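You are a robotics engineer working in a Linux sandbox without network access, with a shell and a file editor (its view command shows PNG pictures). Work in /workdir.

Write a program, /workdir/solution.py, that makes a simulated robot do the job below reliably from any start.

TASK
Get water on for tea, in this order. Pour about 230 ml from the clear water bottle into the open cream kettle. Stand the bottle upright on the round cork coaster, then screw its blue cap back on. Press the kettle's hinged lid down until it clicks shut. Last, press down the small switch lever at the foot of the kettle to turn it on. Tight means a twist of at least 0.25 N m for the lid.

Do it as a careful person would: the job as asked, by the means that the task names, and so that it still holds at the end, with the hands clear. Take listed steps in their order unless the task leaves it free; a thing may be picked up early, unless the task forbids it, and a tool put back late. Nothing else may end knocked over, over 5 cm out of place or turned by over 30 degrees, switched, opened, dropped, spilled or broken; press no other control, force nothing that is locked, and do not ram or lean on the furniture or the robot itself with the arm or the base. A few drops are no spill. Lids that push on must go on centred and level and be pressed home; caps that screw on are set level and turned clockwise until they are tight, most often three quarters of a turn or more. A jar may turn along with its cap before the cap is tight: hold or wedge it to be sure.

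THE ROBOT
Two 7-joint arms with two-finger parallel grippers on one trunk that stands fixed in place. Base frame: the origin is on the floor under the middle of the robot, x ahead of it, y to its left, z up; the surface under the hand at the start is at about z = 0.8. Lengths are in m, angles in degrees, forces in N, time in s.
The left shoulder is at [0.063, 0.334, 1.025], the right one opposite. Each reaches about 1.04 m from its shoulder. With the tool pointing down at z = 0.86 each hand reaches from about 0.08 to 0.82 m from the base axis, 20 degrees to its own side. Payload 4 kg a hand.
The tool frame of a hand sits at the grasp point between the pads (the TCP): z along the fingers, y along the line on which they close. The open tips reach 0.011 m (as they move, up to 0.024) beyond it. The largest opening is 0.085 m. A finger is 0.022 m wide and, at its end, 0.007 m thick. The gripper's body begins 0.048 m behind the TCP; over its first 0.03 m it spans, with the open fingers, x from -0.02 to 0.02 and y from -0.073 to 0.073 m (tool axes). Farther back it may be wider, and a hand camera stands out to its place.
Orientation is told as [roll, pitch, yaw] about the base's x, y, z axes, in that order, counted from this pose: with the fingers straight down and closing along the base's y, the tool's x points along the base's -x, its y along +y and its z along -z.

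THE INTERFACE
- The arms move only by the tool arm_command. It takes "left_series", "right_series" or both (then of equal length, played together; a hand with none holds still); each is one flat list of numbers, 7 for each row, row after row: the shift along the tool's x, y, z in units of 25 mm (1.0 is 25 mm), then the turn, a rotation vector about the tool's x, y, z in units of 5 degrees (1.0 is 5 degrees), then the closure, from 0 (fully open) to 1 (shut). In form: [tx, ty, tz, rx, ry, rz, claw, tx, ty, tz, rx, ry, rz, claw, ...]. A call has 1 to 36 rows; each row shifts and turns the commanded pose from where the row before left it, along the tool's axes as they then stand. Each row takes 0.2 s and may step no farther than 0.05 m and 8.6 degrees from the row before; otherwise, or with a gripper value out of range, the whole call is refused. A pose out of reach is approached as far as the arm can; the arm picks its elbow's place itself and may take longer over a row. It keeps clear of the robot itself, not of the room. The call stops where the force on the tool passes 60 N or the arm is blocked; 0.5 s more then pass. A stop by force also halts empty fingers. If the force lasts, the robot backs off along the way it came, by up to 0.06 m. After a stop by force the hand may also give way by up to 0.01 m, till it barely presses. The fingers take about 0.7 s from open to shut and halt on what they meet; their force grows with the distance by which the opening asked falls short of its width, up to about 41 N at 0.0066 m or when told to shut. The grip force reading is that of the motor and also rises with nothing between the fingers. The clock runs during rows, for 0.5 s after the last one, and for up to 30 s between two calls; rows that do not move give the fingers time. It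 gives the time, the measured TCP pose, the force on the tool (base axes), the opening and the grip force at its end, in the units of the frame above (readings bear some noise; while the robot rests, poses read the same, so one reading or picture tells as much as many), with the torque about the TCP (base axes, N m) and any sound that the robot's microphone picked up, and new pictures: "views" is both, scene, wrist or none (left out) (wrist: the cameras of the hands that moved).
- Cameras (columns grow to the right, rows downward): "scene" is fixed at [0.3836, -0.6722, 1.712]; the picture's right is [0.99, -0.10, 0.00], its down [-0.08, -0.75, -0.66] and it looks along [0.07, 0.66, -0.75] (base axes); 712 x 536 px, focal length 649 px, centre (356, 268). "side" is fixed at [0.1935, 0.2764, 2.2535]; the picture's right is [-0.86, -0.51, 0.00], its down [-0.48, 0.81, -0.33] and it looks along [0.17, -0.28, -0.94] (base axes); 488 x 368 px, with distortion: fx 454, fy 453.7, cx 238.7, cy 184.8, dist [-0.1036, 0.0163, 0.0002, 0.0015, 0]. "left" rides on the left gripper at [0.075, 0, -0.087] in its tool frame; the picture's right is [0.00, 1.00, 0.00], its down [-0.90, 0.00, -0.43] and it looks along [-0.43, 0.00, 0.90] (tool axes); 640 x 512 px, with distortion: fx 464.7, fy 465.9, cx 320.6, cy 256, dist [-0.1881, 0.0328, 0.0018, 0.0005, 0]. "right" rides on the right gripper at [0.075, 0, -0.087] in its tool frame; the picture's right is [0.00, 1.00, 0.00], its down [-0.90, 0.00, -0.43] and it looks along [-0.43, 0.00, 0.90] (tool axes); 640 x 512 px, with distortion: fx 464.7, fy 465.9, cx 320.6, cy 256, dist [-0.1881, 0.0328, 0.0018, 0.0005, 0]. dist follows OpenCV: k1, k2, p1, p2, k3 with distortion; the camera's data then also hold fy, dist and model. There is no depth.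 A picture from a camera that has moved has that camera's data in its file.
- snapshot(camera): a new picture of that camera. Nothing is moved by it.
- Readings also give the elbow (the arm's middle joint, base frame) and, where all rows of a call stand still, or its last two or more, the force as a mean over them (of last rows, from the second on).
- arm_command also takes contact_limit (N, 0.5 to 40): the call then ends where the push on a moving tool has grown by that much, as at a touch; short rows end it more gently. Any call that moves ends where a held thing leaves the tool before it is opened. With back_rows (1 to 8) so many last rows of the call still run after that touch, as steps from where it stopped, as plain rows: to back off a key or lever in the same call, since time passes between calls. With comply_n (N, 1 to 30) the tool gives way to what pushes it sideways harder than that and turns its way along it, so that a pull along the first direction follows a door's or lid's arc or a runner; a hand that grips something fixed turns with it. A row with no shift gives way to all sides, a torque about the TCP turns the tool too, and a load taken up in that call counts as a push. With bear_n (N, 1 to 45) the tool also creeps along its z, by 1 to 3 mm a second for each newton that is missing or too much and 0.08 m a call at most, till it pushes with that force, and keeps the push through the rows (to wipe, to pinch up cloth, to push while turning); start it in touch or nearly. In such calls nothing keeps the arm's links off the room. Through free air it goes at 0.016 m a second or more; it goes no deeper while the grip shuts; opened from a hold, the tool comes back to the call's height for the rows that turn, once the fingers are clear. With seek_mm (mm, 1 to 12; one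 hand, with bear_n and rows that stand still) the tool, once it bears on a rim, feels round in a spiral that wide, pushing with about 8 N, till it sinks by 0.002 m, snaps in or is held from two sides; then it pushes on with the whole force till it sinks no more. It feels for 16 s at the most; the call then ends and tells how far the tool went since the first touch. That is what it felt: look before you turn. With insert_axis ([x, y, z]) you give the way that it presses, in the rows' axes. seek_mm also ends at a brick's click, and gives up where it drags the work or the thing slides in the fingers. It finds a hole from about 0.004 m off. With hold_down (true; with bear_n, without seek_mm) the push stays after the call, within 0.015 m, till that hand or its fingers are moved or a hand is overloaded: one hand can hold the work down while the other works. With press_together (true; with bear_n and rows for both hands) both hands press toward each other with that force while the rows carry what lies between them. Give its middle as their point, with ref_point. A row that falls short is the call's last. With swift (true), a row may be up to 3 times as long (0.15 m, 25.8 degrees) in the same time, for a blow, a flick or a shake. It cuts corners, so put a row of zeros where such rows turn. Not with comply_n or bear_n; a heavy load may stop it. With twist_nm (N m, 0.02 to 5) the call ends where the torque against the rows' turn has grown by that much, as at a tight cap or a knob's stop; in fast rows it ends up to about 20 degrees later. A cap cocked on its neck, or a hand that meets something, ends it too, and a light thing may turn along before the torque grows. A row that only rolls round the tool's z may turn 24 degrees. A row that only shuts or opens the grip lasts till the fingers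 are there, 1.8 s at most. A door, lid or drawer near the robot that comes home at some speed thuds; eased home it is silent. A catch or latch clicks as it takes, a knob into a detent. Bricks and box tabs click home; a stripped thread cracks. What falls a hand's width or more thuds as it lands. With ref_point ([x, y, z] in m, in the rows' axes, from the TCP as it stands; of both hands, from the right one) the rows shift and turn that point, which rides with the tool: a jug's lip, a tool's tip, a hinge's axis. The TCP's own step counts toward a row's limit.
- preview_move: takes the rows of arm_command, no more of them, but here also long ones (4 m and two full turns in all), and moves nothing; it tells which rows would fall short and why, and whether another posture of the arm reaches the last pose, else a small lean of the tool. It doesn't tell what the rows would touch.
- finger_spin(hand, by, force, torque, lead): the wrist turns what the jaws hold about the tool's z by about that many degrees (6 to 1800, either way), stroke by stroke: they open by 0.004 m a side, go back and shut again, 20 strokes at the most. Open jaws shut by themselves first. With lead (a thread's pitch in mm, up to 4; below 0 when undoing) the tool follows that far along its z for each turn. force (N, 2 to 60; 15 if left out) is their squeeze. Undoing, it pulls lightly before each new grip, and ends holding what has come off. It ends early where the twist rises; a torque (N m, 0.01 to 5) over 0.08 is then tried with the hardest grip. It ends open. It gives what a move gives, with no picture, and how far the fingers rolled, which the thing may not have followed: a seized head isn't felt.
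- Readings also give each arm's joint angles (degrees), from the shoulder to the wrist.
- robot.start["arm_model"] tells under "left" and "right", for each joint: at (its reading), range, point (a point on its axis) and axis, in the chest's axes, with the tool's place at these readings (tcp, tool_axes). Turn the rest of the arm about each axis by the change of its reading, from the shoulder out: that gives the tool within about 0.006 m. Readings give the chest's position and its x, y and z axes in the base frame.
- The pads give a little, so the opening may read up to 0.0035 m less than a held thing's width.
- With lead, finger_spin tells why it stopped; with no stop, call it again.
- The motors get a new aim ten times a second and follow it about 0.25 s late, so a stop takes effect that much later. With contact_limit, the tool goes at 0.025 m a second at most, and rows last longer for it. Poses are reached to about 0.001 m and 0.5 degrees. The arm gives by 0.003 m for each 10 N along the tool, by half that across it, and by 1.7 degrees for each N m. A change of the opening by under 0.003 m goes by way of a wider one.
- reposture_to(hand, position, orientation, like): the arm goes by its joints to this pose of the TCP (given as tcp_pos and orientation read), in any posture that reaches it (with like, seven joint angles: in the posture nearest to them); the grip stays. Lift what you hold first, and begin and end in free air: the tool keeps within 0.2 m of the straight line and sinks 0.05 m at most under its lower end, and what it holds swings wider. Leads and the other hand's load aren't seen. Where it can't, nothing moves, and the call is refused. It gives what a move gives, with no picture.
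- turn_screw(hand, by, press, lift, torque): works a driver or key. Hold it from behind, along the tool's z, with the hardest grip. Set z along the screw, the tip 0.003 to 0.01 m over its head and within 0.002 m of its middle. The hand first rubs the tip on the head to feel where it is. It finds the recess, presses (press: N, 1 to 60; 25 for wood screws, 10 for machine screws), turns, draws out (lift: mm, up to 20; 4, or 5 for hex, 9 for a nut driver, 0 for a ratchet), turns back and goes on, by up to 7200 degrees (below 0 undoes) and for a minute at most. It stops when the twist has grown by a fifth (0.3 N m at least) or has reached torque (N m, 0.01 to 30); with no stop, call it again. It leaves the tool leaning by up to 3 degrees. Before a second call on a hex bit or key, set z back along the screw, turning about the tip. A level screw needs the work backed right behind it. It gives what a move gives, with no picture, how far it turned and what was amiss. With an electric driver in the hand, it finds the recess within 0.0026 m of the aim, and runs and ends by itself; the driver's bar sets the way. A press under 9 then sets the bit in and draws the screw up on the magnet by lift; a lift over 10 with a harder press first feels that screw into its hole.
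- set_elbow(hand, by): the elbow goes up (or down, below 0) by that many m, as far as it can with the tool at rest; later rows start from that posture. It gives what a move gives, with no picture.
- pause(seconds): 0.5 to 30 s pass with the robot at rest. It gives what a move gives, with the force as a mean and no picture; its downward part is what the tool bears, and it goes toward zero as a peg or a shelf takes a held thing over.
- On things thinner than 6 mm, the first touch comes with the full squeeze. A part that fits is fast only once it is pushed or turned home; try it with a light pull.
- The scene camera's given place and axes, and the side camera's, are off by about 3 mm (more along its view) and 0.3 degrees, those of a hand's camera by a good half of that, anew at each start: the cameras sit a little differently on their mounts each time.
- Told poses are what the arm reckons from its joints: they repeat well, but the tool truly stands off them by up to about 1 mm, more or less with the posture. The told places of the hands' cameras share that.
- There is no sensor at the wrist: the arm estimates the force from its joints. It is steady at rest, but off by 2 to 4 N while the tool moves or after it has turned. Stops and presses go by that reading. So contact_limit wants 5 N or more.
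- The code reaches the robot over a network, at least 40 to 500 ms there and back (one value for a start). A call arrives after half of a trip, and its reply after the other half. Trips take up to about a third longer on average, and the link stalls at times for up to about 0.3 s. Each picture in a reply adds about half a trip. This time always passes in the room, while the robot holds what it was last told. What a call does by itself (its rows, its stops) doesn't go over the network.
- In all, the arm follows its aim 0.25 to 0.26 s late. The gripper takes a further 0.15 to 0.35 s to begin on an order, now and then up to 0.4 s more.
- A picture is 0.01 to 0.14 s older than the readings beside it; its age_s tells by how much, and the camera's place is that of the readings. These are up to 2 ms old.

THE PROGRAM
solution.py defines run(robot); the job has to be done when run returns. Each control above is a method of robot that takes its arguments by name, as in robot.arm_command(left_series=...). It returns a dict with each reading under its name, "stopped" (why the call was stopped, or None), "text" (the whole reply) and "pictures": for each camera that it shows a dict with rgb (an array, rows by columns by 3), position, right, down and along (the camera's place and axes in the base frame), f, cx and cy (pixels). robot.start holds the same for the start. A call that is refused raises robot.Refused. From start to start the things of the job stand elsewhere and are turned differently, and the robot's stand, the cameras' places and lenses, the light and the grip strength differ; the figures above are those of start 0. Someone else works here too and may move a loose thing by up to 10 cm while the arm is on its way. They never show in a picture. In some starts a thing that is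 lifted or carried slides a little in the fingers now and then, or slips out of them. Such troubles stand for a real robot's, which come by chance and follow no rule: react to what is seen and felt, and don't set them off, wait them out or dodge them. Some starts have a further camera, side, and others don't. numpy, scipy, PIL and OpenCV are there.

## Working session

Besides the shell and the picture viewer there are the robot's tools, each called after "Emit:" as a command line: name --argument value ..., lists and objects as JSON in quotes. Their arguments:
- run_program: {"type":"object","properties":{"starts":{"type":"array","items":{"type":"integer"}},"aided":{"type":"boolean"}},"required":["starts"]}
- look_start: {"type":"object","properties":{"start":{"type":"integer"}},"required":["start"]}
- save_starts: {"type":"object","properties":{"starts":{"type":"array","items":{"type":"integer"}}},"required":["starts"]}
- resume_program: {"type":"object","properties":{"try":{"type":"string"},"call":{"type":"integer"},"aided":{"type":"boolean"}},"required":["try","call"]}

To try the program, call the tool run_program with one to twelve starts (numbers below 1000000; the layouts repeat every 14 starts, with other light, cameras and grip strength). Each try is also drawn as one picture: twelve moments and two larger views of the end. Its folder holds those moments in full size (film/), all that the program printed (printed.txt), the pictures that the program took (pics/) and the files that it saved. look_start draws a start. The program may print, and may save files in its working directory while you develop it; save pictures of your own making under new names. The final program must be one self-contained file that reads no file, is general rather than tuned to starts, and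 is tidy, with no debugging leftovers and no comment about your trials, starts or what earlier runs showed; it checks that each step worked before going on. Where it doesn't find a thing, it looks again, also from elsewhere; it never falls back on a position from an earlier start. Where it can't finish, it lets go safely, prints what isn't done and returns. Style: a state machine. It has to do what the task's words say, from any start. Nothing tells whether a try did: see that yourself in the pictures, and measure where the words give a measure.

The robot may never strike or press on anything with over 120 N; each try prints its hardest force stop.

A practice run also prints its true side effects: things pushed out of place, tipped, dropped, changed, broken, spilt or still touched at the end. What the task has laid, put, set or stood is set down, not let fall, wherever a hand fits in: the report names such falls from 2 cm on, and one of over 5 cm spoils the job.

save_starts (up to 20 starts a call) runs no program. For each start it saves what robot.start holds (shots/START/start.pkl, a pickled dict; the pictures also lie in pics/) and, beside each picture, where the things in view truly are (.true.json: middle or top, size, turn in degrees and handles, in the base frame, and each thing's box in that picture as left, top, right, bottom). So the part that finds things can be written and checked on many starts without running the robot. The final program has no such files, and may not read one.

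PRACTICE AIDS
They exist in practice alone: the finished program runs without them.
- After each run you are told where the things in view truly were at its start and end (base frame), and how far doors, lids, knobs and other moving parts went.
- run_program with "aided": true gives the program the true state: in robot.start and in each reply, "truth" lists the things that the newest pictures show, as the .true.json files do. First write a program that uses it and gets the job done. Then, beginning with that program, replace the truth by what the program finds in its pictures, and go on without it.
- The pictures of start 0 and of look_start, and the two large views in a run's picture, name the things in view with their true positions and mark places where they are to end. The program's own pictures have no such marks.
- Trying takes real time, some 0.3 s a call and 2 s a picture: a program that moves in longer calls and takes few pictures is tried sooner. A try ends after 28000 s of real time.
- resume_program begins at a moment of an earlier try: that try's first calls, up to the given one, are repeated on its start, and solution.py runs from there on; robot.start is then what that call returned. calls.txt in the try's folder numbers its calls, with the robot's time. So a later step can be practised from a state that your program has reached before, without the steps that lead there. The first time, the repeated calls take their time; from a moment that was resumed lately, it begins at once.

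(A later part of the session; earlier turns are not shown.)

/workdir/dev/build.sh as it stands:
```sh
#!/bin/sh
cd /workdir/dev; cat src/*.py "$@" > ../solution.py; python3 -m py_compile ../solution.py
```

```bash
cd /workdir; cat dev/src/c_match.py dev/src/d_clutter.py; cat dev/dbg.py dev/dry.sh
```

```text
# ---------------------------------------------------------------- finding things

class Marks:
    """Probes on a thing, in its own frame: a channel is higher at each high point than at its low points.

    A probe counts only from the side that its normal faces; a zero normal faces all sides.
    """

    def __init__(self, channel, contrast, high, lows, normals=None):
        self.channel, self.contrast = channel, contrast
        self.points = np.array([high, *lows], np.float32)
        self.normals = np.zeros_like(high) if normals is None else normals

    def agreement(self, view, places, axes):
        """For each place of the thing: the summed agreement (-1 to 1 a probe), and the probes seen and facing."""
        points, normals = self.points @ axes.T, self.normals @ axes.T
        facing = (view.origin - places) @ normals.T >= (points[0] * normals).sum(axis=1)
        values = view.sample(getattr(view, self.channel), places[:, None, None] + points)
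        step = np.clip((values[:, 0] - values[:, 1:].max(axis=1)) / self.contrast, -1, 1)
        seen = facing & np.isfinite(step)
        return np.array([np.where(seen, step, 0).sum(axis=1), seen.sum(axis=1), facing.sum(axis=1)])


def votes(shape, view, places, axes):
    """How well a shape (a list of Marks) fits each place in one view, and how much of it is seen there."""
    fit_and_share = np.zeros((2, len(places)))
    pixels = view.project(places + axes @ shape[0].points[0].mean(axis=0))
    near = np.flatnonzero((np.abs(pixels - view.centre) < 1.3 * view.centre).all(axis=1))
    for chunk in np.array_split(near, len(near) // 4000 + 1) if len(near) else []:
        counts = sum(marks.agreement(view, places[chunk], axes) for marks in shape)
        fit_and_share[:, chunk] = counts[:2] / np.maximum(counts[2], 1)
    return fit_and_share


def score(shape, views, places, axes=np.eye(3), doubt=0.0):
    """How well a shape fits each place in these views, from -1 to 1; few views count for less by the doubt."""
    fit, share = sum(votes(shape, view, np.atleast_2d(places), axes) for view in views)
    return fit / np.maximum(share + doubt, 0.7)


def grid(centre, reach, pitch):
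    """Places on a grid round a centre, out to a reach along x, y and z."""
    lines = (pitch * np.arange(-round(r / pitch), round(r / pitch) + 1) for r in reach)
    return centre + np.stack(np.meshgrid(*lines), axis=-1).reshape(-1, 3)


def refine(thing, views, place, margin, free, axes):
    """Moves a thing along the free axes to its best fit, with probes ever closer to its edges."""
    finest = max(0.0004, 1.5 * min(np.linalg.norm(view.origin - place) / view.focal[0] for view in views))
    while True:
        shape = thing(margin)
        for _ in range(4):
            places = grid(place, 0.75 * margin * free, margin / 4)
            place, before = places[score(shape, views, places, axes).argmax()], place
            if np.abs(place - before).max() < 0.6 * margin:
                break
        if margin <= finest:
            return place
        margin = max(margin / 2, finest)


def search(thing, views, centre, reach, margin, axes=np.eye(3)):
    """The place round a centre that fits a thing best, and its score."""
    shape, doubt = thing(margin), 0.15 * (len(views) - 1)
    places = grid(centre, reach, margin)
    scores = score(shape, views, places, axes, doubt)
    found, enough = [], 0.7 * scores.max()
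    while len(found) < 3 and scores.max() >= enough:
        peak = places[scores.argmax()]
        scores[np.linalg.norm(places - peak, axis=1) < 4 * margin] = -1
        place = refine(thing, views, peak, margin, np.sign(reach), axes)
        found.append((place, score(shape, views, place, axes, doubt)[0]))
    return max(found, key=lambda entry: entry[1], default=(centre, 0.0))


def outline(channel, contrast, radius, bottom, top, margin, count=16):
    """The outline of an upright cylinder seen from above: its near bottom edge and its far top edge."""
    out = np.tile(level(np.arange(count) * 360 / count), (2, 1))
    side = np.repeat([[1], [-1]], count, axis=0)
    edge = radius * out + np.where(side > 0, bottom, top) * UP
    return Marks(channel, contrast, edge - margin * out, [edge + margin * out], side * out)


def cap_shape(margin):
    return [outline("blue", 0.5, CAP_RADIUS, 0, CAP_HEIGHT, margin)]


def coaster_shape(margin):
    return [outline("cork", 0.5, COASTER_RADIUS, 0, COASTER_HEIGHT, margin, 24)]


def ring_shape(margin):
    """The blue ring on the bottle's neck, about its own middle: one line from afar, two edges from close by."""
    count = 12 if margin > 0.002 else 24
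    out = np.tile(level(np.arange(count) * 360 / count), (2, 1))
    side = np.repeat([[1], [-1]], count, axis=0)
    away = out - side * UP
    outer, inner = RING_RADIUS * out - 0.0015 * side * UP, 0.014 * out + 0.0015 * side * UP
    if margin > 0.002:
        return [Marks("blue", 0.25, (outer + inner) / 2, [outer + margin * away, inner - margin * away], side * out)]
    return [Marks("blue", 0.4, edge - step * away, [edge + step * away], side * out)
            for edge, step in ((outer, 0.7 * margin), (inner, -0.7 * margin))]


def kettle_foot(margin):
    out = level(np.arange(0, 360, 15))
    edge = 0.08 * out + 0.036 * UP
    return [Marks("light", 1.0, edge - margin * out, [edge + margin * out], out)]


def kettle_rim(margin):
    out = level(np.r_[45:140:15, -45:-140:-15])
    edge = 0.0555 * out + KETTLE_HEIGHT * UP
    return [Marks("light", 0.7, edge + min(margin, 0.003) * out, [edge - margin * out])]


def open_lid():
    """The top of the dark lid as it stands open, against the wall."""
    out, raised = level(np.arange(-45, 46, 15)), turn([0, -1, 0], LID_OPEN)
    high, low = (LID_HINGE + ([0.064, 0, 0.003] + radius * out) @ raised.T for radius in (0.075, 0.05))
    return [Marks("light", 0.4, high, [low])]


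def kettle_gauge(margin):
    out, across = level(78.3), level(168.3)
    middle = np.linspace(0.075 * out + 0.066 * UP, 0.065 * out + 0.153 * UP, 8)
    side = np.repeat([across, -across], 8, axis=0)
    edge = np.tile(middle, (2, 1)) + 0.0124 * side
    return [Marks("light", 0.4, edge + margin * side, [edge - margin * side], np.tile(out, (16, 1)))]


def water_shape(margin):
    out = level(np.arange(0, 360, 6))
    return [Marks("cool", 0.08, (0.0302 - margin) * out, [(0.0302 + margin) * out])]


def find(thing, views, centre, reach, margin, least, name, axes=np.eye(3)):
    """The place round a centre that fits a thing best, if it fits well enough."""
    place, fit = search(thing, views, centre, reach, margin, axes)
    require(fit > least, f"{name} is not to be seen")
    return place


def spot(thing, views, height, margin, slack, least, name):
    """Roughly where a thing is on the table. The views do not quite agree, so each has some margins of slack."""
    places, shape = grid(TABLE_MIDDLE, TABLE_REACH, margin), thing(margin)
    rows, window = len(np.unique(places[:, 1])), (2 * slack + 1, 2 * slack + 1)
    tallies = [votes(shape, view, places + height * UP, np.eye(3)).reshape(2, rows, -1) for view in views]
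    scores = sum(cv2.dilate(fit, np.ones(window)) for fit, _ in tallies)
    scores /= sum(share for _, share in tallies) + 0.135 * len(views)
    best = cv2.blur(scores, window).argmax()
    require(scores.flat[best] > least, f"{name} is not to be seen")
    return places[best]


def find_bottle(view, foot, reach):
    ring = find(ring_shape, [view], foot + RING_HEIGHT * UP, (reach, reach, 0), 0.003, 0.3, "the bottle")
    return ring - RING_HEIGHT * UP


def find_held_ring(view):
    """The held bottle's lean about the pads and its ring's height above them, from a view in the grip's frame."""
    fits = {lean: search(ring_shape, [view.in_frame(np.zeros(3), turn([0, 1, 0], lean))],
                         (RING_HEIGHT - GRIP_HEIGHT - 0.006) * UP, (0, 0.003, 0.012), 0.003)
            for lean in np.arange(-21, 22, 1.5)}
    lean = max(fits, key=lambda lean: fits[lean][1])
    require(fits[lean][1] > 0.25, "the held bottle is not to be seen")
    return np.array([lean, fits[lean][0][2]])


def find_kettle(views, centre, reach):
    """The kettle's place and heading, and whether its lid is open."""
    def body(margin):
        return kettle_foot(margin) + [outline("light", -0.7, 0.059, KETTLE_HEIGHT, KETTLE_HEIGHT, margin + 0.004)]

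    def shut(margin):
        return kettle_foot(margin) + kettle_gauge(margin)

    def opened(margin):
        return shut(margin) + kettle_rim(margin)

    def gauge_fit(heading, margin=0.004):
        return score(kettle_gauge(margin), views, place, turn(UP, heading), 0.15 * len(views))[0]

    place = find(body, views, centre, reach, 0.006, 0.35, "the kettle")
    heading = max(np.arange(-180, 180, 1.5), key=gauge_fit)
    require(gauge_fit(heading) > 0.25, "the kettle's water gauge is not to be seen")
    axes, in_the_level = turn(UP, heading), np.array([1, 1, 0])
    place = refine(opened, views, place, 0.004, in_the_level, axes)
    is_open = sum(score(shape, views, place, axes)[0] for shape in (open_lid(), kettle_rim(0.003))) > 0.72
    if not is_open:
        place = refine(shut, views, place, 0.004, in_the_level, axes)
    return place, max(heading + np.arange(-4, 4.1, 0.5), key=lambda other: gauge_fit(other, 0.002)), is_open


def is_capped(view, foot):
    """Whether the bottle that stands there is blue all over its top, where a bare neck has only its ring."""
    cap, fit = search(cap_shape, [view], foot + CAP_SEAT_HEIGHT * UP, (0.009, 0.009, 0), 0.003)
    top = view.sample(view.blue, grid(cap + CAP_HEIGHT * UP, (0.008, 0.008, 0), 0.001)[None])
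    return fit > 0.4 and np.nanpercentile(top, 30) > np.median(view.blue) + 0.25


def is_lit(view, paddle):
    """Whether a blue lamp shines on the switch's paddle."""
    points = grid(paddle, (0.025, 0.025, 0), 0.001)[None]
    blue, light = (view.sample(channel, points) for channel in (view.blue, view.light))
    return np.any((blue > np.nanmedian(blue) + 0.3) & (light > np.nanmedian(light) + 0.4))


# ---------------------------------------------------------------- mapping the clutter

FLAT_CAMERA = np.array([[230.0, 0, 175], [0, 230, 135], [0, 0, 1]])
FLAT_SIZE = (350, 270)


def stereo_points(view, others):
    """Points of the room at which other views match a view's texture, found by a sweep through depth."""
    rays = np.dstack([*np.meshgrid(*map(np.arange, FLAT_SIZE)), np.ones(FLAT_SIZE[::-1])])
    rays = rays @ np.linalg.inv(FLAT_CAMERA).T
    flat = [each.sample(each.soft, each.origin + rays @ each.axes.T) for each in (view, *others)]
    rays = rays @ view.axes.T

    def window(image):
        return cv2.boxFilter(image, -1, (5, 5))

    def moments(image):
        whole = window(np.isfinite(image).astype(np.float32)) > 0.99
        image = cv2.patchNaNs(image.copy(), 0)
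        mean = window(image)
        return image, mean, whole / np.sqrt(np.abs(window(image * image) - mean * mean) + 3e-4)

    image, mean, gain = moments(flat[0])
    nearness = np.linspace(1 / 0.85, 1 / 0.2, 120)
    fits = np.empty((len(nearness), *image.shape), np.float32)
    for fit, inverse in zip(fits, nearness):
        first = second = np.zeros_like(image)
        for other, picture in zip(others, flat[1:]):
            plane = other.axes.T @ (view.axes + inverse * np.outer(view.origin - other.origin, UP))
            warped = cv2.warpPerspective(picture, FLAT_CAMERA @ plane @ np.linalg.inv(FLAT_CAMERA), FLAT_SIZE,
                                         flags=cv2.INTER_LINEAR | cv2.WARP_INVERSE_MAP, borderValue=np.nan)
            image2, mean2, gain2 = moments(warped)
            match = (window(image * image2) - mean * mean2) * gain * gain2
            first, second = np.maximum(first, match), np.maximum(second, np.minimum(first, match))
        fit[:] = (first + second) / 2
    best, top = fits.argmax(axis=0), fits.max(axis=0)
    fits[np.abs(np.arange(len(nearness), dtype=np.int16)[:, None, None] - best.astype(np.int16)) <= 4] = 0
    sure = (top > 0.75) & (top > fits.max(axis=0) + 0.05)
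    return view.origin + rays[sure] / nearness[best[sure], None]


def neighbours(points, radius):
    return cKDTree(points).query_ball_point(points, radius, return_length=True)


def map_clutter(sweeps):
    """The points above the table on which three views agree, without specks; a sweep is a camera's row of views."""
    clouds = []
    for views in sweeps:
        for view in views:
            others = sorted(views, key=lambda other: np.linalg.norm(other.origin - view.origin))[1:4]
            points = stereo_points(view, others)
            clouds.append(points[points[:, 2] > TABLE_Z + 0.025])
    points = np.vstack(clouds)
    votes = sum(cKDTree(cloud).query(points, distance_upper_bound=0.005)[0] < np.inf for cloud in clouds)
    cells = np.unique(np.round(points[votes >= 3] / 0.004), axis=0) * 0.004
    cells = cells[neighbours(cells, 0.013) >= 16]
    return cells[(cells[:, 2] < TABLE_Z + 0.13) | (neighbours(cells, 0.03) >= 40)]


class Clutter:
    """What stands on the table, as columns under the mapped points, and the wall behind them."""

    def __init__(self, points):
        self.points = points
        self.wall_x = np.percentile(points[:, 0], 98) if len(points) else np.inf

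    def remove(self, place, radius, height):
        inside = np.linalg.norm((self.points - place)[:, :2], axis=1) < radius
        self.points = self.points[~(inside & (self.points[:, 2] < place[2] + height))]
        self.__dict__.pop("columns", None)

    def add(self, points):
        self.points = np.vstack([self.points, points])
        self.__dict__.pop("columns", None)

    @cached_property
    def columns(self):
        layers = [self.points, [[0, 0, 0]]]
        for height in np.arange(TABLE_Z + 0.02, 1.2, 0.008):
            feet = np.unique(self.points[self.points[:, 2] > height, :2], axis=0)
            layers.append(np.column_stack([feet, np.full(len(feet), height)]))
        return cKDTree(np.vstack(layers))

    def clearance(self, poses, spheres):
        """The least room that the spheres of a hand have on the way through these poses."""
        centres = np.array([place + spheres[:, :3] @ axes.T for place, axes in along(poses, 0.02, 10)])
        room = np.minimum(self.columns.query(centres, distance_upper_bound=0.1)[0], self.wall_x - centres[..., 0])
        return (room - spheres[:, 3]).min()


# ================= development log
import os,time,traceback,pickle
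_L=open('log.txt','w')
def log(*a): print(*a,file=_L,flush=True)
np.set_printoptions(suppress=True,precision=4,linewidth=220)
class _Spy:
    def __init__(s,r): s.r=r; s.start=r.start; s.Refused=r.Refused; s.n=0; s.seen={}
    def __getattr__(s,name):
        f=getattr(s.r,name)
        def call(**kw):
            s.n+=1
            try: r=f(**kw)
            except s.Refused as e: log(s.n,name,'REFUSED',e); s.n-=1; raise
            if name=='snapshot':
                log(s.n,'snap',kw['camera'])
                for t in r.get('truth') or []:
                    c=t.get('centre',t.get('top')); k=t['name']+str(np.round(t['size'][0],2) if t['name']=='lid' else '')
                    if c is None: continue
                    if k=='coaster': c=c[:2]
                    if k in s.seen and .002<np.abs(np.subtract(c,s.seen[k])).max() and (t['name'] in('water bottle','coaster','kettle','lid') or np.abs(np.subtract(c,s.seen[k])).max()<.12): log('      TRUTH',k,s.seen[k],'->',c,t.get('tilt',''))
                    s.seen[k]=c
                return r
            h=kw.get('hand') or ('left' if 'left_series' in kw else 'right')
            x=[l[:200] for l in r['text'].split('\n') if l and not l.startswith(('left_','right_','chest','clock','truth')) and 'joints allow' not in l]
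            if name=='preview_move': log(s.n,'preview',h,x)
            else: log(s.n,name[:7],h[0],'t',r['clock'],r[h+'_tcp_pos'],'w',r[h+'_gripper_width'],'q',[round(q) for q in r[h+'_joint angles']],'F',r[h+'_contact_force'],{k:v for k,v in kw.items() if 'series' not in k and k not in('hand','position','orientation','like')} or '',x or '')
            return r
        return call
def _wrap(owner,name,show):
    f=getattr(owner,name) if owner else globals()[name]
    def g(*a,**k):
        r=f(*a,**k); log('   ',name,show(a,r)); return r
    setattr(owner,name,g) if owner else globals().__setitem__(name,g)
_search=search
def search(*a):
    r=_search(*a)
    if a[3][0] or a[0].__name__!='ring_shape': log('    search %s %s fit %.2f d %s'%(a[0].__name__,r[0],r[1],((r[0]-a[2])*1000).round(1)))
    return r
_wrap(None,'find_kettle',lambda a,r:r)
_wrap(Hand,'wait',lambda a,r:'tilt %.2f'%np.degrees(np.arccos(min(1,(a[0].axes@GRIP_FRAME)[2,2]))))
_wrap(None,'is_lit',lambda a,r:r)
_wrap(None,'is_capped',lambda a,r:r)
_wrap(Job,'ranked',lambda a,r:[(k,round(a[0].clutter.clearance(a[1][k],a[2])*1000)) for k in r[:5]])
_wrap(Job,'carrying_way',lambda a,r:(r,round(a[0].right.arm.ease(a[0].right.joints,[a[0].right.pose,*a[1][r]]),2)))
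_wrap(Hand,'set_out',lambda a,r:(r,round(a[0].arm.ease(a[0].joints,a[1]),2)))
_wrap(Job,'look_at_held_bottle',lambda a,r:(float(a[0].lean),round(float(a[0].slid)*1000,1),r[1]*1000))
_wrap(None,'spot',lambda a,r:(a[6],r))
_wrap(None,'find_held_ring',lambda a,r:r)
_wrap(Job,'look_at_held_cap',lambda a,r:a[0].cap_in_hand)
for _s in State:
    def _mk(n,f):
        def g(self):
            log('==',n,'after call',self.robot.n,'cpu',round(time.process_time()),'lean',self.lean,'full',self.full_ml)
            pickle.dump({k:(v.points if k=='clutter' and v else None if k=='setbacks' else [x.value for x in v] if k=='done' else v) for k,v in self.__dict__.items() if k not in('robot','left','right')}|{'closures':(self.left.closure,self.right.closure)},open(f'job_{self.robot.n}_{n}.pkl','wb'))
            try: return f(self)
            except Setback as e: log('!! SETBACK',n,e); raise
        return g
    setattr(Job,_s.value,_mk(_s.value,getattr(Job,_s.value)))
_run=run
def run(robot):
    try:
        if 'RESUME' in globals():
            spy=_Spy(robot); spy.start={**robot.pause(seconds=.5),'arm_model':ARM_MODEL}; spy.n=RESUME_N+1; job=Job(spy); d=pickle.loads(RESUME)
            job.left.closure,job.right.closure=d.pop('closures'); d['clutter']=d['clutter'] is not None and Clutter(d['clutter']) or None
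            d.pop('setbacks',0); d['done']={State(x) for x in d['done']}; job.__dict__.update(d); job.run(State(RESUME_STATE))
        else: _run(_Spy(robot))
    except Exception: t=traceback.format_exc(); log(t); print(t[-300:])
_wrap(Job,'lower_cap',lambda a,r:round(a[0].cap_over_lip()*1000,1))
#!/bin/bash
cd /workdir/dev; export OMP_NUM_THREADS=1
python3 dry.py $1 0 1 2 3 4 5 6 > d1.txt 2>&1 & python3 dry.py $1 7 8 9 10 11 12 13 > d2.txt 2>&1; wait; (tail -14 d1.txt; tail -14 d2.txt) | tr -d "'," | cut -c1-260
```

```bash
cd /workdir; time dev/dry.sh - ; dev/build.sh; wc solution.py; awk 'length>120' solution.py | wc -l; python3 -m pyflakes solution.py 2>&1 | head
```

```text
0  [-20 -190 50 -40] [take_br take_cl set_car] {} 5
1  [15 -110 50 -40] [take_br] {} 3
2  [15 -120 50 -40] [take_br set_car] {} 3
3  [15 -190 40 -40] [take_br take_cl set_car] {set_cap/r/arms: -1} 4
4  [15 -120 50 -40] [take_br set_car] {} 4
5  [15 -110 50 -40] [take_br set_car] {} 4
6  [15 -110 50 -40] [take_br set_car] {} 3
7  [15 -120 50 -40] [take_br] {} 4
8  [15 -120 50 -40] [take_br stand_l set_car] {} 5
9  [5 -190 50 -40] [take_br take_cl] {} 5
10  [15 -110 50 -40] [take_br] {} 3
11  [0 -110 50 -40] [take_br set_car] {} 4
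12  [15 -120 50 -40] [take_br set_car] {} 2
13  [0 -110 50 -40] [take_br set_car] {} 3
 1269  6807 59459 solution.py
0
python3.13: No module named pyflakes
real	0m26.714s
user	0m52.699s
sys	0m0.255s
```

Emit:
run_program --starts '[124,125,126,127,128,129,130,131,132,133,134,135]'

```text
start 124: the program ran to its end; ended at 354 s after 146 calls; force stops 0; side effects: none; picture: runs/026_start124/film.png
truly, at the start (base frame, m): water bottle middle [0.61, 0.206, 0.906], turned 136.0 degrees; kettle middle [0.55, -0.184, 0.914], turned -90.0 degrees; coaster top [0.43, 0.398, 0.806], turned 17.0 degrees; kettle lid middle [0.551, -0.205, 1.072], turned to 82.0 degrees (shut 0.0, open 82.0); kettle switch middle [0.453, -0.208, 0.838], turned to 0.0 degrees (shut 0.0, open 14.0); tumbler middle [0.43, 0.2, 0.846], turned -90.0 degrees; mug middle [0.44, 0.06, 0.847], turned -120.0 degrees; lid middle [0.58, 0.06, 0.907], turned -90.0 degrees; teaspoon middle [0.385, -0.05, 0.807], turned -85.0 degrees
truly, at the end (base frame, m): water bottle middle [0.435, 0.394, 0.912], turned 172.0 degrees; kettle middle [0.55, -0.184, 0.914], turned -90.0 degrees; coaster top [0.431, 0.399, 0.806], turned 17.0 degrees; kettle lid middle [0.551, -0.156, 1.015], turned to -0.0 degrees (shut 0.0, open 82.0); kettle switch middle [0.454, -0.207, 0.829], turned to 14.0 degrees (shut 0.0, open 14.0); lid middle [0.435, 0.394, 1.016], turned -154.0 degrees; hymnal middle [0.613, 0.438, 1.57], turned -90.0 degrees; bookend middle [0.62, 0.378, 1.56], turned -90.0 degrees; daily readings book middle [0.618, 0.463, 1.582], turned -90.0 degrees; word studies book middle [0.628, 0.496, 1.595], turned -90.0 degrees; second commentary volume middle [0.633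, 0.536, 1.602], turned -90.0 degrees; spray bottle middle [0.62, 0.33, 0.935], turned -90.0 degrees; coaster middle [0.431, 0.399, 0.803], turned 17.0 degrees; dish cloth middle [0.521, 0.639, 0.801], its own corners [[0.36, 0.792, 0.801], [0.368, 0.489, 0.802], [0.672, 0.492, 0.801], [0.664, 0.794, 0.803]], 100% lying open
truly, parts that move: kettle lid turns from 0 (shut) to 82 (open) degrees: 82 at the start, -0 to 82 on the way, -0 at the end; kettle switch turns from 0 (shut) to 14 (open) degrees: 0 at the start, 0 to 14 on the way, 14 at the end; spray bottle trigger turns from 0 (shut) to 20 (open) degrees: -0 at the start, -0 to -0 on the way, -0 at the end; top sideboard drawer slides from 0 (shut) to 308 (open) mm: 0 at the start, 0 to 0 on the way, 0 at the end

start 125: the program ran to its end; ended at 342 s after 165 calls; force stops 0; side effects: water tipped; spilled 126 ml or g; something was spilt; picture: runs/026_start125/film.png
truly, at the start (base frame, m): water bottle middle [0.745, 0.015, 0.906], turned -173.0 degrees; kettle middle [0.6, -0.283, 0.914], turned -90.0 degrees; coaster top [0.499, 0.287, 0.806], turned 32.0 degrees; kettle lid middle [0.601, -0.305, 1.072], turned to 82.0 degrees (shut 0.0, open 82.0); kettle switch middle [0.503, -0.307, 0.838], turned to 0.0 degrees (shut 0.0, open 14.0); spray bottle trigger middle [0.67, 0.267, 1.025], turned to -0.0 degrees (shut 0.0, open 20.0); tumbler middle [0.48, 0.1, 0.846], turned -90.0 degrees; mug middle [0.49, -0.04, 0.847], turned -120.0 degrees; teaspoon middle [0.435, -0.15, 0.807], turned -85.0 degrees; lid middle [0.63, -0.04, 0.907], turned -90.0 degrees
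truly, at the end (base frame, m): water bottle middle [0.633, -0.127, 0.831], turned -117.0 degrees; kettle middle [0.6, -0.283, 0.914], turned -90.0 degrees; coaster top [0.499, 0.287, 0.806], turned 32.0 degrees; kettle lid middle [0.601, -0.305, 1.072], turned to 81.8 degrees (shut 0.0, open 82.0); kettle switch middle [0.503, -0.308, 0.838], turned to 0.0 degrees (shut 0.0, open 14.0); spray bottle trigger middle [0.67, 0.267, 1.025], turned to -0.0 degrees (shut 0.0, open 20.0); dish cloth middle [0.571, 0.539, 0.801], its own corners [[0.41, 0.692, 0.801], [0.418, 0.389, 0.802], [0.722, 0.392, 0.801], [0.714, 0.694, 0.803]], 100% lying open
truly, parts that move: kettle lid turns from 0 (shut) to 82 (open) degrees: 82 at the start, 81.8 to 82 on the way, 81.8 at the end; kettle switch turns from 0 (shut) to 14 (open) degrees: 0 at the start, 0 to 0 on the way, 0 at the end; spray bottle trigger turns from 0 (shut) to 20 (open) degrees: -0 at the start, -0 to -0 on the way, -0 at the end
pour: the low water is not to be seen
recover: the right hand was stopped: stopped in row 15 (right hand): the held thing left the tool; the commanded pose is now the measured one
survey: the bottle is not to be seen
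survey: the bottle is not to be seen
survey: the kettle is not open
survey: the bottle is not to be seen
Not done: pour the water; stand the bottle on the coaster; screw the cap on; shut the lid; switch the kettle on

start 126: the program ran to its end; ended at 338 s after 141 calls; force stops 0; side effects: none; picture: runs/026_start126/film.png
truly, at the start (base frame, m): water bottle middle [0.716, -0.034, 0.906], turned 76.0 degrees; kettle middle [0.55, -0.284, 0.914], turned -90.0 degrees; coaster top [0.428, 0.259, 0.806], turned 88.0 degrees; kettle lid middle [0.55, -0.305, 1.072], turned to 82.0 degrees (shut 0.0, open 82.0); kettle switch middle [0.453, -0.308, 0.838], turned to 0.0 degrees (shut 0.0, open 14.0); lid middle [0.58, -0.04, 0.907], turned -90.0 degrees; mug middle [0.44, -0.04, 0.847], turned -120.0 degrees; tumbler middle [0.43, 0.1, 0.846], turned -90.0 degrees; teaspoon middle [0.385, -0.15, 0.807], turned -85.0 degrees; tea tin middle [0.58, -0.04, 0.856], turned -90.0 degrees; spray bottle middle [0.62, 0.23, 0.935], turned -90.0 degrees
truly, at the end (base frame, m): water bottle middle [0.43, 0.257, 0.912], turned 147.0 degrees; kettle middle [0.55, -0.284, 0.914], turned -90.0 degrees; coaster top [0.428, 0.259, 0.806], turned 89.0 degrees; kettle lid middle [0.551, -0.256, 1.015], turned to -0.0 degrees (shut 0.0, open 82.0); kettle switch middle [0.454, -0.307, 0.828], turned to 14.0 degrees (shut 0.0, open 14.0); lid middle [0.43, 0.257, 1.016], turned -90.0 degrees; dish cloth middle [0.521, 0.539, 0.801], its own corners [[0.36, 0.692, 0.801], [0.368, 0.389, 0.802], [0.672, 0.392, 0.801], [0.664, 0.694, 0.803]], 100% lying open; first commentary volume middle [0.633, 0.473, 1.602], turned -90.0 degrees; kettle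 base middle [0.55, -0.252, 0.811], turned -90.0 degrees; hymnal middle [0.613, 0.338, 1.57], turned -90.0 degrees; daily readings book middle [0.618, 0.363, 1.582], turned -90.0 degrees; second commentary volume middle [0.633, 0.436, 1.602], turned -90.0 degrees
truly, parts that move: kettle lid turns from 0 (shut) to 82 (open) degrees: 82 at the start, -0 to 82 on the way, -0 at the end; kettle switch turns from 0 (shut) to 14 (open) degrees: 0 at the start, 0 to 14 on the way, 14 at the end; spray bottle trigger turns from 0 (shut) to 20 (open) degrees: -0 at the start, -0 to -0 on the way, -0 at the end; top sideboard drawer slides from 0 (shut) to 308 (open) mm: 0 at the start, 0 to 0 on the way, 0 at the end

start 127: the program ran to its end; ended at 464 s after 200 calls; force stops 0; side effects: none; picture: runs/026_start127/film.png
truly, at the start (base frame, m): water bottle middle [0.773, 0.127, 0.906], turned -107.0 degrees; kettle middle [0.65, -0.233, 0.914], turned -90.0 degrees; coaster top [0.476, 0.31, 0.806], turned -93.0 degrees; kettle lid middle [0.651, -0.255, 1.072], turned to 82.0 degrees (shut 0.0, open 82.0); kettle switch middle [0.553, -0.257, 0.838], turned to 0.0 degrees (shut 0.0, open 14.0); tumbler middle [0.53, 0.15, 0.846], turned -90.0 degrees; mug middle [0.54, 0.01, 0.847], turned -120.0 degrees
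truly, at the end (base frame, m): water bottle middle [0.472, 0.308, 0.912], turned -54.0 degrees; kettle middle [0.65, -0.233, 0.914], turned -90.0 degrees; coaster top [0.478, 0.308, 0.806], turned -94.0 degrees; kettle lid middle [0.651, -0.205, 1.015], turned to -0.0 degrees (shut 0.0, open 82.0); kettle switch middle [0.554, -0.257, 0.828], turned to 14.0 degrees (shut 0.0, open 14.0); lid middle [0.472, 0.308, 1.016], turned -153.0 degrees; spray bottle trigger middle [0.72, 0.317, 1.025], turned to -0.0 degrees (shut 0.0, open 20.0)
truly, parts that move: kettle lid turns from 0 (shut) to 82 (open) degrees: 82 at the start, -0 to 82 on the way, -0 at the end; kettle switch turns from 0 (shut) to 14 (open) degrees: 0 at the start, 0 to 14 on the way, 14 at the end; spray bottle trigger turns from 0 (shut) to 20 (open) degrees: -0 at the start, -0 to -0 on the way, -0 at the end; top sideboard drawer slides from 0 (shut) to 308 (open) mm: 0 at the start, 0 to 0 on the way, 0 at the end; right sideboard door turns from 0 (shut) to 108 (open) degrees: 0 at the start, 0 to 0 on the way, 0 at the end
stand_bottle: the bottle is off the coaster

start 128: the program ran to its end; ended at 339 s after 140 calls; force stops 0; side effects: none; picture: runs/026_start128/film.png
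truly, at the start (base frame, m): water bottle middle [0.669, 0.131, 0.906], turned 5.0 degrees; kettle middle [0.55, -0.234, 0.914], turned -90.0 degrees; coaster top [0.408, 0.293, 0.806], turned -109.0 degrees; kettle lid middle [0.55, -0.255, 1.072], turned to 82.0 degrees (shut 0.0, open 82.0); kettle switch middle [0.453, -0.258, 0.838], turned to 0.0 degrees (shut 0.0, open 14.0); teaspoon middle [0.385, -0.1, 0.807], turned -85.0 degrees; lid middle [0.58, 0.01, 0.907], turned -90.0 degrees; mug middle [0.44, 0.01, 0.847], turned -120.0 degrees
truly, at the end (base frame, m): water bottle middle [0.412, 0.288, 0.912], turned 36.0 degrees; kettle middle [0.55, -0.234, 0.914], turned -90.0 degrees; coaster top [0.408, 0.293, 0.806], turned -109.0 degrees; kettle lid middle [0.551, -0.206, 1.015], turned to -0.0 degrees (shut 0.0, open 82.0); kettle switch middle [0.454, -0.257, 0.828], turned to 14.0 degrees (shut 0.0, open 14.0); lid middle [0.412, 0.288, 1.016], turned -152.0 degrees; hymnal middle [0.613, 0.388, 1.57], turned -90.0 degrees; dish cloth middle [0.521, 0.589, 0.801], its own corners [[0.36, 0.742, 0.801], [0.368, 0.439, 0.802], [0.672, 0.442, 0.801], [0.664, 0.744, 0.803]], 100% lying open; daily readings book middle [0.618, 0.413, 1.582], turned -90.0 degrees; bookend middle [0.62, 0.328, 1.56], turned -90.0 degrees; word studies book middle [0.628, 0.446, 1.595], turned -90.0 degrees
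truly, parts that move: kettle lid turns from 0 (shut) to 82 (open) degrees: 82 at the start, -0 to 82 on the way, -0 at the end; kettle switch turns from 0 (shut) to 14 (open) degrees: 0 at the start, 0 to 14 on the way, 14 at the end; spray bottle trigger turns from 0 (shut) to 20 (open) degrees: -0 at the start, -0 to -0 on the way, -0 at the end; top sideboard drawer slides from 0 (shut) to 308 (open) mm: 0 at the start, 0 to 0 on the way, 0 at the end

start 129: the program ran to its end; ended at 381 s after 141 calls; force stops 0; side effects: none; picture: runs/026_start129/film.png
truly, at the start (base frame, m): water bottle middle [0.701, 0.12, 0.906], turned 88.0 degrees; kettle middle [0.65, -0.284, 0.914], turned -90.0 degrees; coaster top [0.525, 0.263, 0.806], turned -25.0 degrees; kettle lid middle [0.65, -0.305, 1.072], turned to 82.0 degrees (shut 0.0, open 82.0); kettle switch middle [0.553, -0.308, 0.838], turned to 0.0 degrees (shut 0.0, open 14.0); tumbler middle [0.53, 0.1, 0.846], turned -90.0 degrees; spray bottle trigger middle [0.72, 0.267, 1.025], turned to -0.0 degrees (shut 0.0, open 20.0); teaspoon middle [0.485, -0.15, 0.807], turned -85.0 degrees
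truly, at the end (base frame, m): water bottle middle [0.529, 0.261, 0.912], turned 125.0 degrees; kettle middle [0.65, -0.284, 0.914], turned -90.0 degrees; coaster top [0.525, 0.263, 0.806], turned -25.0 degrees; kettle lid middle [0.651, -0.256, 1.015], turned to -0.0 degrees (shut 0.0, open 82.0); kettle switch middle [0.554, -0.307, 0.828], turned to 14.0 degrees (shut 0.0, open 14.0); lid middle [0.529, 0.261, 1.016], turned -90.0 degrees
truly, parts that move: kettle lid turns from 0 (shut) to 82 (open) degrees: 82 at the start, -0 to 82 on the way, -0 at the end; kettle switch turns from 0 (shut) to 14 (open) degrees: 0 at the start, 0 to 14 on the way, 14 at the end; spray bottle trigger turns from 0 (shut) to 20 (open) degrees: -0 at the start, -0 to -0 on the way, -0 at the end; top sideboard drawer slides from 0 (shut) to 308 (open) mm: 0 at the start, 0 to 0 on the way, 0 at the end; right sideboard door turns from 0 (shut) to 108 (open) degrees: 0 at the start, 0 to 0 on the way, 0 at the end

start 130: the program ran to its end; ended at 341 s after 139 calls; force stops 0; side effects: none; picture: runs/026_start130/film.png
truly, at the start (base frame, m): water bottle middle [0.702, 0.113, 0.906], turned -32.0 degrees; kettle middle [0.6, -0.234, 0.914], turned -90.0 degrees; coaster top [0.447, 0.356, 0.806], turned -84.0 degrees; kettle lid middle [0.6, -0.255, 1.072], turned to 82.0 degrees (shut 0.0, open 82.0); kettle switch middle [0.503, -0.258, 0.838], turned to 0.0 degrees (shut 0.0, open 14.0); tumbler middle [0.48, 0.15, 0.846], turned -90.0 degrees; spray bottle trigger middle [0.67, 0.317, 1.025], turned to -0.0 degrees (shut 0.0, open 20.0); teaspoon middle [0.435, -0.1, 0.807], turned -85.0 degrees; mug middle [0.49, 0.01, 0.847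], turned -120.0 degrees; lid middle [0.63, 0.01, 0.907], turned -90.0 degrees
truly, at the end (base frame, m): water bottle middle [0.45, 0.356, 0.912], turned 4.0 degrees; kettle middle [0.6, -0.234, 0.914], turned -90.0 degrees; coaster top [0.446, 0.357, 0.806], turned -84.0 degrees; kettle lid middle [0.601, -0.206, 1.015], turned to -0.0 degrees (shut 0.0, open 82.0); kettle switch middle [0.504, -0.257, 0.829], turned to 14.0 degrees (shut 0.0, open 14.0); lid middle [0.45, 0.356, 1.016], turned -151.0 degrees; dish cloth middle [0.571, 0.589, 0.801], its own corners [[0.41, 0.742, 0.801], [0.418, 0.439, 0.802], [0.722, 0.442, 0.801], [0.714, 0.744, 0.803]], 100% lying open
truly, parts that move: kettle lid turns from 0 (shut) to 82 (open) degrees: 82 at the start, -0 to 82 on the way, -0 at the end; kettle switch turns from 0 (shut) to 14 (open) degrees: 0 at the start, 0 to 14 on the way, 14 at the end; spray bottle trigger turns from 0 (shut) to 20 (open) degrees: -0 at the start, -0 to -0 on the way, -0 at the end; top sideboard drawer slides from 0 (shut) to 308 (open) mm: 0 at the start, 0 to 0 on the way, 0 at the end; right sideboard door turns from 0 (shut) to 108 (open) degrees: 0 at the start, 0 to 0 on the way, 0 at the end

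start 131: the program ran to its end; ended at 491 s after 205 calls; force stops 0; side effects: none; picture: runs/026_start131/film.png
truly, at the start (base frame, m): water bottle middle [0.802, 0.168, 0.906], turned -47.0 degrees; kettle middle [0.65, -0.184, 0.914], turned -90.0 degrees; coaster top [0.583, 0.396, 0.806], turned 22.0 degrees; kettle lid middle [0.651, -0.205, 1.072], turned to 82.0 degrees (shut 0.0, open 82.0); kettle switch middle [0.553, -0.208, 0.838], turned to 0.0 degrees (shut 0.0, open 14.0); teaspoon middle [0.485, -0.05, 0.807], turned -85.0 degrees
truly, at the end (base frame, m): water bottle middle [0.583, 0.395, 0.912], turned 6.0 degrees; kettle middle [0.65, -0.184, 0.914], turned -90.0 degrees; coaster top [0.583, 0.396, 0.806], turned 22.0 degrees; kettle lid middle [0.651, -0.156, 1.015], turned to -0.0 degrees (shut 0.0, open 82.0); kettle switch middle [0.554, -0.207, 0.829], turned to 14.0 degrees (shut 0.0, open 14.0); lid middle [0.583, 0.395, 1.016], turned -161.0 degrees
truly, parts that move: kettle lid turns from 0 (shut) to 82 (open) degrees: 82 at the start, -0 to 82 on the way, -0 at the end; kettle switch turns from 0 (shut) to 14 (open) degrees: 0 at the start, 0 to 14 on the way, 14 at the end; spray bottle trigger turns from 0 (shut) to 20 (open) degrees: -0 at the start, -0 to -0 on the way, -0 at the end; top sideboard drawer slides from 0 (shut) to 308 (open) mm: 0 at the start, 0 to 0 on the way, 0 at the end; right sideboard door turns from 0 (shut) to 108 (open) degrees: 0 at the start, 0 to 0 on the way, 0 at the end
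pour: the low water is not to be seen

start 132: the program ran to its end; ended at 353 s after 142 calls; force stops 0; side effects: none; picture: runs/026_start132/film.png
truly, at the start (base frame, m): water bottle middle [0.741, 0.116, 0.906], turned -107.0 degrees; kettle middle [0.6, -0.234, 0.914], turned -90.0 degrees; coaster top [0.443, 0.304, 0.806], turned -103.0 degrees; kettle lid middle [0.6, -0.255, 1.072], turned to 82.0 degrees (shut 0.0, open 82.0); kettle switch middle [0.503, -0.258, 0.838], turned to 0.0 degrees (shut 0.0, open 14.0); teaspoon middle [0.435, -0.1, 0.807], turned -85.0 degrees; mug middle [0.49, 0.01, 0.847], turned -120.0 degrees; lid middle [0.63, 0.01, 0.907], turned -90.0 degrees; tumbler middle [0.48, 0.15, 0.846], turned -90.0 degrees; spray bottle trigger middle [0.67, 0.317, 1.025], turned to -0.0 degrees (shut 0.0, open 20.0)
truly, at the end (base frame, m): water bottle middle [0.448, 0.302, 0.912], turned -72.0 degrees; kettle middle [0.6, -0.234, 0.914], turned -90.0 degrees; coaster top [0.442, 0.304, 0.806], turned -103.0 degrees; kettle lid middle [0.601, -0.206, 1.015], turned to -0.0 degrees (shut 0.0, open 82.0); kettle switch middle [0.504, -0.257, 0.828], turned to 14.0 degrees (shut 0.0, open 14.0); lid middle [0.448, 0.302, 1.016], turned -150.0 degrees; spray bottle trigger middle [0.67, 0.317, 1.025], turned to -0.0 degrees (shut 0.0, open 20.0); dish cloth middle [0.571, 0.589, 0.801], its own corners [[0.41, 0.742, 0.801], [0.418, 0.439, 0.802], [0.722, 0.442, 0.801], [0.714, 0.744, 0.803]], 100% lying open
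truly, parts that move: kettle lid turns from 0 (shut) to 82 (open) degrees: 82 at the start, -0 to 82 on the way, -0 at the end; kettle switch turns from 0 (shut) to 14 (open) degrees: 0 at the start, 0 to 14 on the way, 14 at the end; spray bottle trigger turns from 0 (shut) to 20 (open) degrees: -0 at the start, -0 to -0 on the way, -0 at the end; top sideboard drawer slides from 0 (shut) to 308 (open) mm: 0 at the start, 0 to 0 on the way, 0 at the end

start 133: the program ran to its end; ended at 339 s after 143 calls; force stops 0; side effects: none; picture: runs/026_start133/film.png
truly, at the start (base frame, m): water bottle middle [0.697, -0.008, 0.906], turned -5.0 degrees; kettle middle [0.55, -0.283, 0.914], turned -90.0 degrees; coaster top [0.466, 0.32, 0.806], turned 70.0 degrees; kettle lid middle [0.551, -0.305, 1.072], turned to 82.0 degrees (shut 0.0, open 82.0); kettle switch middle [0.453, -0.307, 0.838], turned to 0.0 degrees (shut 0.0, open 14.0); spray bottle trigger middle [0.62, 0.267, 1.025], turned to -0.0 degrees (shut 0.0, open 20.0); lid middle [0.58, -0.04, 0.907], turned -90.0 degrees; tumbler middle [0.43, 0.1, 0.846], turned -90.0 degrees; mug middle [0.44, -0.04, 0.847], turned -120.0 degrees; teaspoon middle [0.385, -0.15, 0.807], turned -85.0 degrees; tea tin middle [0.58, -0.04, 0.856], turned -90.0 degrees; spray bottle middle [0.62, 0.23, 0.935], turned -90.0 degrees
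truly, at the end (base frame, m): water bottle middle [0.469, 0.319, 0.912], turned 62.0 degrees; kettle middle [0.55, -0.283, 0.914], turned -90.0 degrees; coaster top [0.466, 0.321, 0.806], turned 70.0 degrees; kettle lid middle [0.551, -0.255, 1.015], turned to -0.0 degrees (shut 0.0, open 82.0); kettle switch middle [0.454, -0.307, 0.829], turned to 14.0 degrees (shut 0.0, open 14.0); lid middle [0.469, 0.319, 1.016], turned -80.0 degrees; spray bottle trigger middle [0.62, 0.267, 1.025], turned to -0.0 degrees (shut 0.0, open 20.0); dish cloth middle [0.521, 0.539, 0.801], its own corners [[0.36, 0.692, 0.801], [0.368, 0.389, 0.802], [0.672, 0.392, 0.801], [0.664, 0.694, 0.803]], 100% lying open; first commentary volume middle [0.633, 0.473, 1.602], turned -90.0 degrees; kettle base middle [0.55, -0.252, 0.811], turned -90.0 degrees; hymnal middle [0.613, 0.338, 1.57], turned -90.0 degrees; daily readings book middle [0.618, 0.364, 1.582], turned -90.0 degrees
truly, parts that move: kettle lid turns from 0 (shut) to 82 (open) degrees: 82 at the start, -0 to 82 on the way, -0 at the end; kettle switch turns from 0 (shut) to 14 (open) degrees: 0 at the start, 0 to 14 on the way, 14 at the end; spray bottle trigger turns from 0 (shut) to 20 (open) degrees: -0 at the start, -0 to -0 on the way, -0 at the end; top sideboard drawer slides from 0 (shut) to 308 (open) mm: 0 at the start, 0 to 0 on the way, 0 at the end

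start 134: the program ran to its end; ended at 365 s after 143 calls; force stops 0; side effects: none; picture: runs/026_start134/film.png
truly, at the start (base frame, m): water bottle middle [0.705, 0.111, 0.906], turned 23.0 degrees; kettle middle [0.6, -0.234, 0.914], turned -90.0 degrees; coaster top [0.449, 0.269, 0.806], turned -64.0 degrees; kettle lid middle [0.6, -0.255, 1.072], turned to 82.0 degrees (shut 0.0, open 82.0); kettle switch middle [0.503, -0.258, 0.838], turned to 0.0 degrees (shut 0.0, open 14.0); mug middle [0.49, 0.01, 0.847], turned -120.0 degrees; tumbler middle [0.48, 0.15, 0.846], turned -90.0 degrees; lid middle [0.63, 0.01, 0.907], turned -90.0 degrees; spray bottle trigger middle [0.67, 0.317, 1.025], turned to -0.0 degrees (shut 0.0, open 20.0)
truly, at the end (base frame, m): water bottle middle [0.451, 0.266, 0.912], turned 58.0 degrees; kettle middle [0.6, -0.234, 0.914], turned -90.0 degrees; coaster top [0.449, 0.27, 0.806], turned -63.0 degrees; kettle lid middle [0.601, -0.206, 1.015], turned to -0.0 degrees (shut 0.0, open 82.0); kettle switch middle [0.504, -0.257, 0.829], turned to 14.0 degrees (shut 0.0, open 14.0); lid middle [0.451, 0.266, 1.016], turned -150.0 degrees; spray bottle trigger middle [0.67, 0.317, 1.025], turned to -0.0 degrees (shut 0.0, open 20.0); dish cloth middle [0.571, 0.589, 0.801], its own corners [[0.41, 0.742, 0.801], [0.418, 0.439, 0.802], [0.722, 0.442, 0.801], [0.714, 0.744, 0.803]], 100% lying open
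truly, parts that move: kettle lid turns from 0 (shut) to 82 (open) degrees: 82 at the start, -0 to 82 on the way, -0 at the end; kettle switch turns from 0 (shut) to 14 (open) degrees: 0 at the start, 0 to 14 on the way, 14 at the end; spray bottle trigger turns from 0 (shut) to 20 (open) degrees: -0 at the start, -0 to -0 on the way, -0 at the end; top sideboard drawer slides from 0 (shut) to 308 (open) mm: 0 at the start, 0 to 0 on the way, 0 at the end

start 135: the program ran to its end; ended at 398 s after 146 calls; force stops 0; side effects: none; picture: runs/026_start135/film.png
truly, at the start (base frame, m): water bottle middle [0.793, 0.023, 0.906], turned 173.0 degrees; kettle middle [0.65, -0.284, 0.914], turned -90.0 degrees; coaster top [0.529, 0.286, 0.806], turned 64.0 degrees; kettle lid middle [0.65, -0.305, 1.072], turned to 82.0 degrees (shut 0.0, open 82.0); kettle switch middle [0.553, -0.308, 0.838], turned to 0.0 degrees (shut 0.0, open 14.0); tumbler middle [0.53, 0.1, 0.846], turned -90.0 degrees; spray bottle trigger middle [0.72, 0.267, 1.025], turned to -0.0 degrees (shut 0.0, open 20.0); mug middle [0.54, -0.04, 0.847], turned -120.0 degrees
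truly, at the end (base frame, m): water bottle middle [0.531, 0.287, 0.912], turned -132.0 degrees; kettle middle [0.65, -0.284, 0.914], turned -90.0 degrees; coaster top [0.53, 0.284, 0.806], turned 63.0 degrees; kettle lid middle [0.651, -0.256, 1.015], turned to -0.0 degrees (shut 0.0, open 82.0); kettle switch middle [0.554, -0.307, 0.828], turned to 14.0 degrees (shut 0.0, open 14.0); lid middle [0.531, 0.287, 1.016], turned -80.0 degrees
truly, parts that move: kettle lid turns from 0 (shut) to 82 (open) degrees: 82 at the start, -0 to 82 on the way, -0 at the end; kettle switch turns from 0 (shut) to 14 (open) degrees: 0 at the start, 0 to 14 on the way, 14 at the end; spray bottle trigger turns from 0 (shut) to 20 (open) degrees: -0 at the start, -0 to -0 on the way, -0 at the end; top sideboard drawer slides from 0 (shut) to 308 (open) mm: 0 at the start, 0 to 0 on the way, 0 at the end; right sideboard door turns from 0 (shut) to 108 (open) degrees: 0 at the start, 0 to 0 on the way, 0 at the end
```

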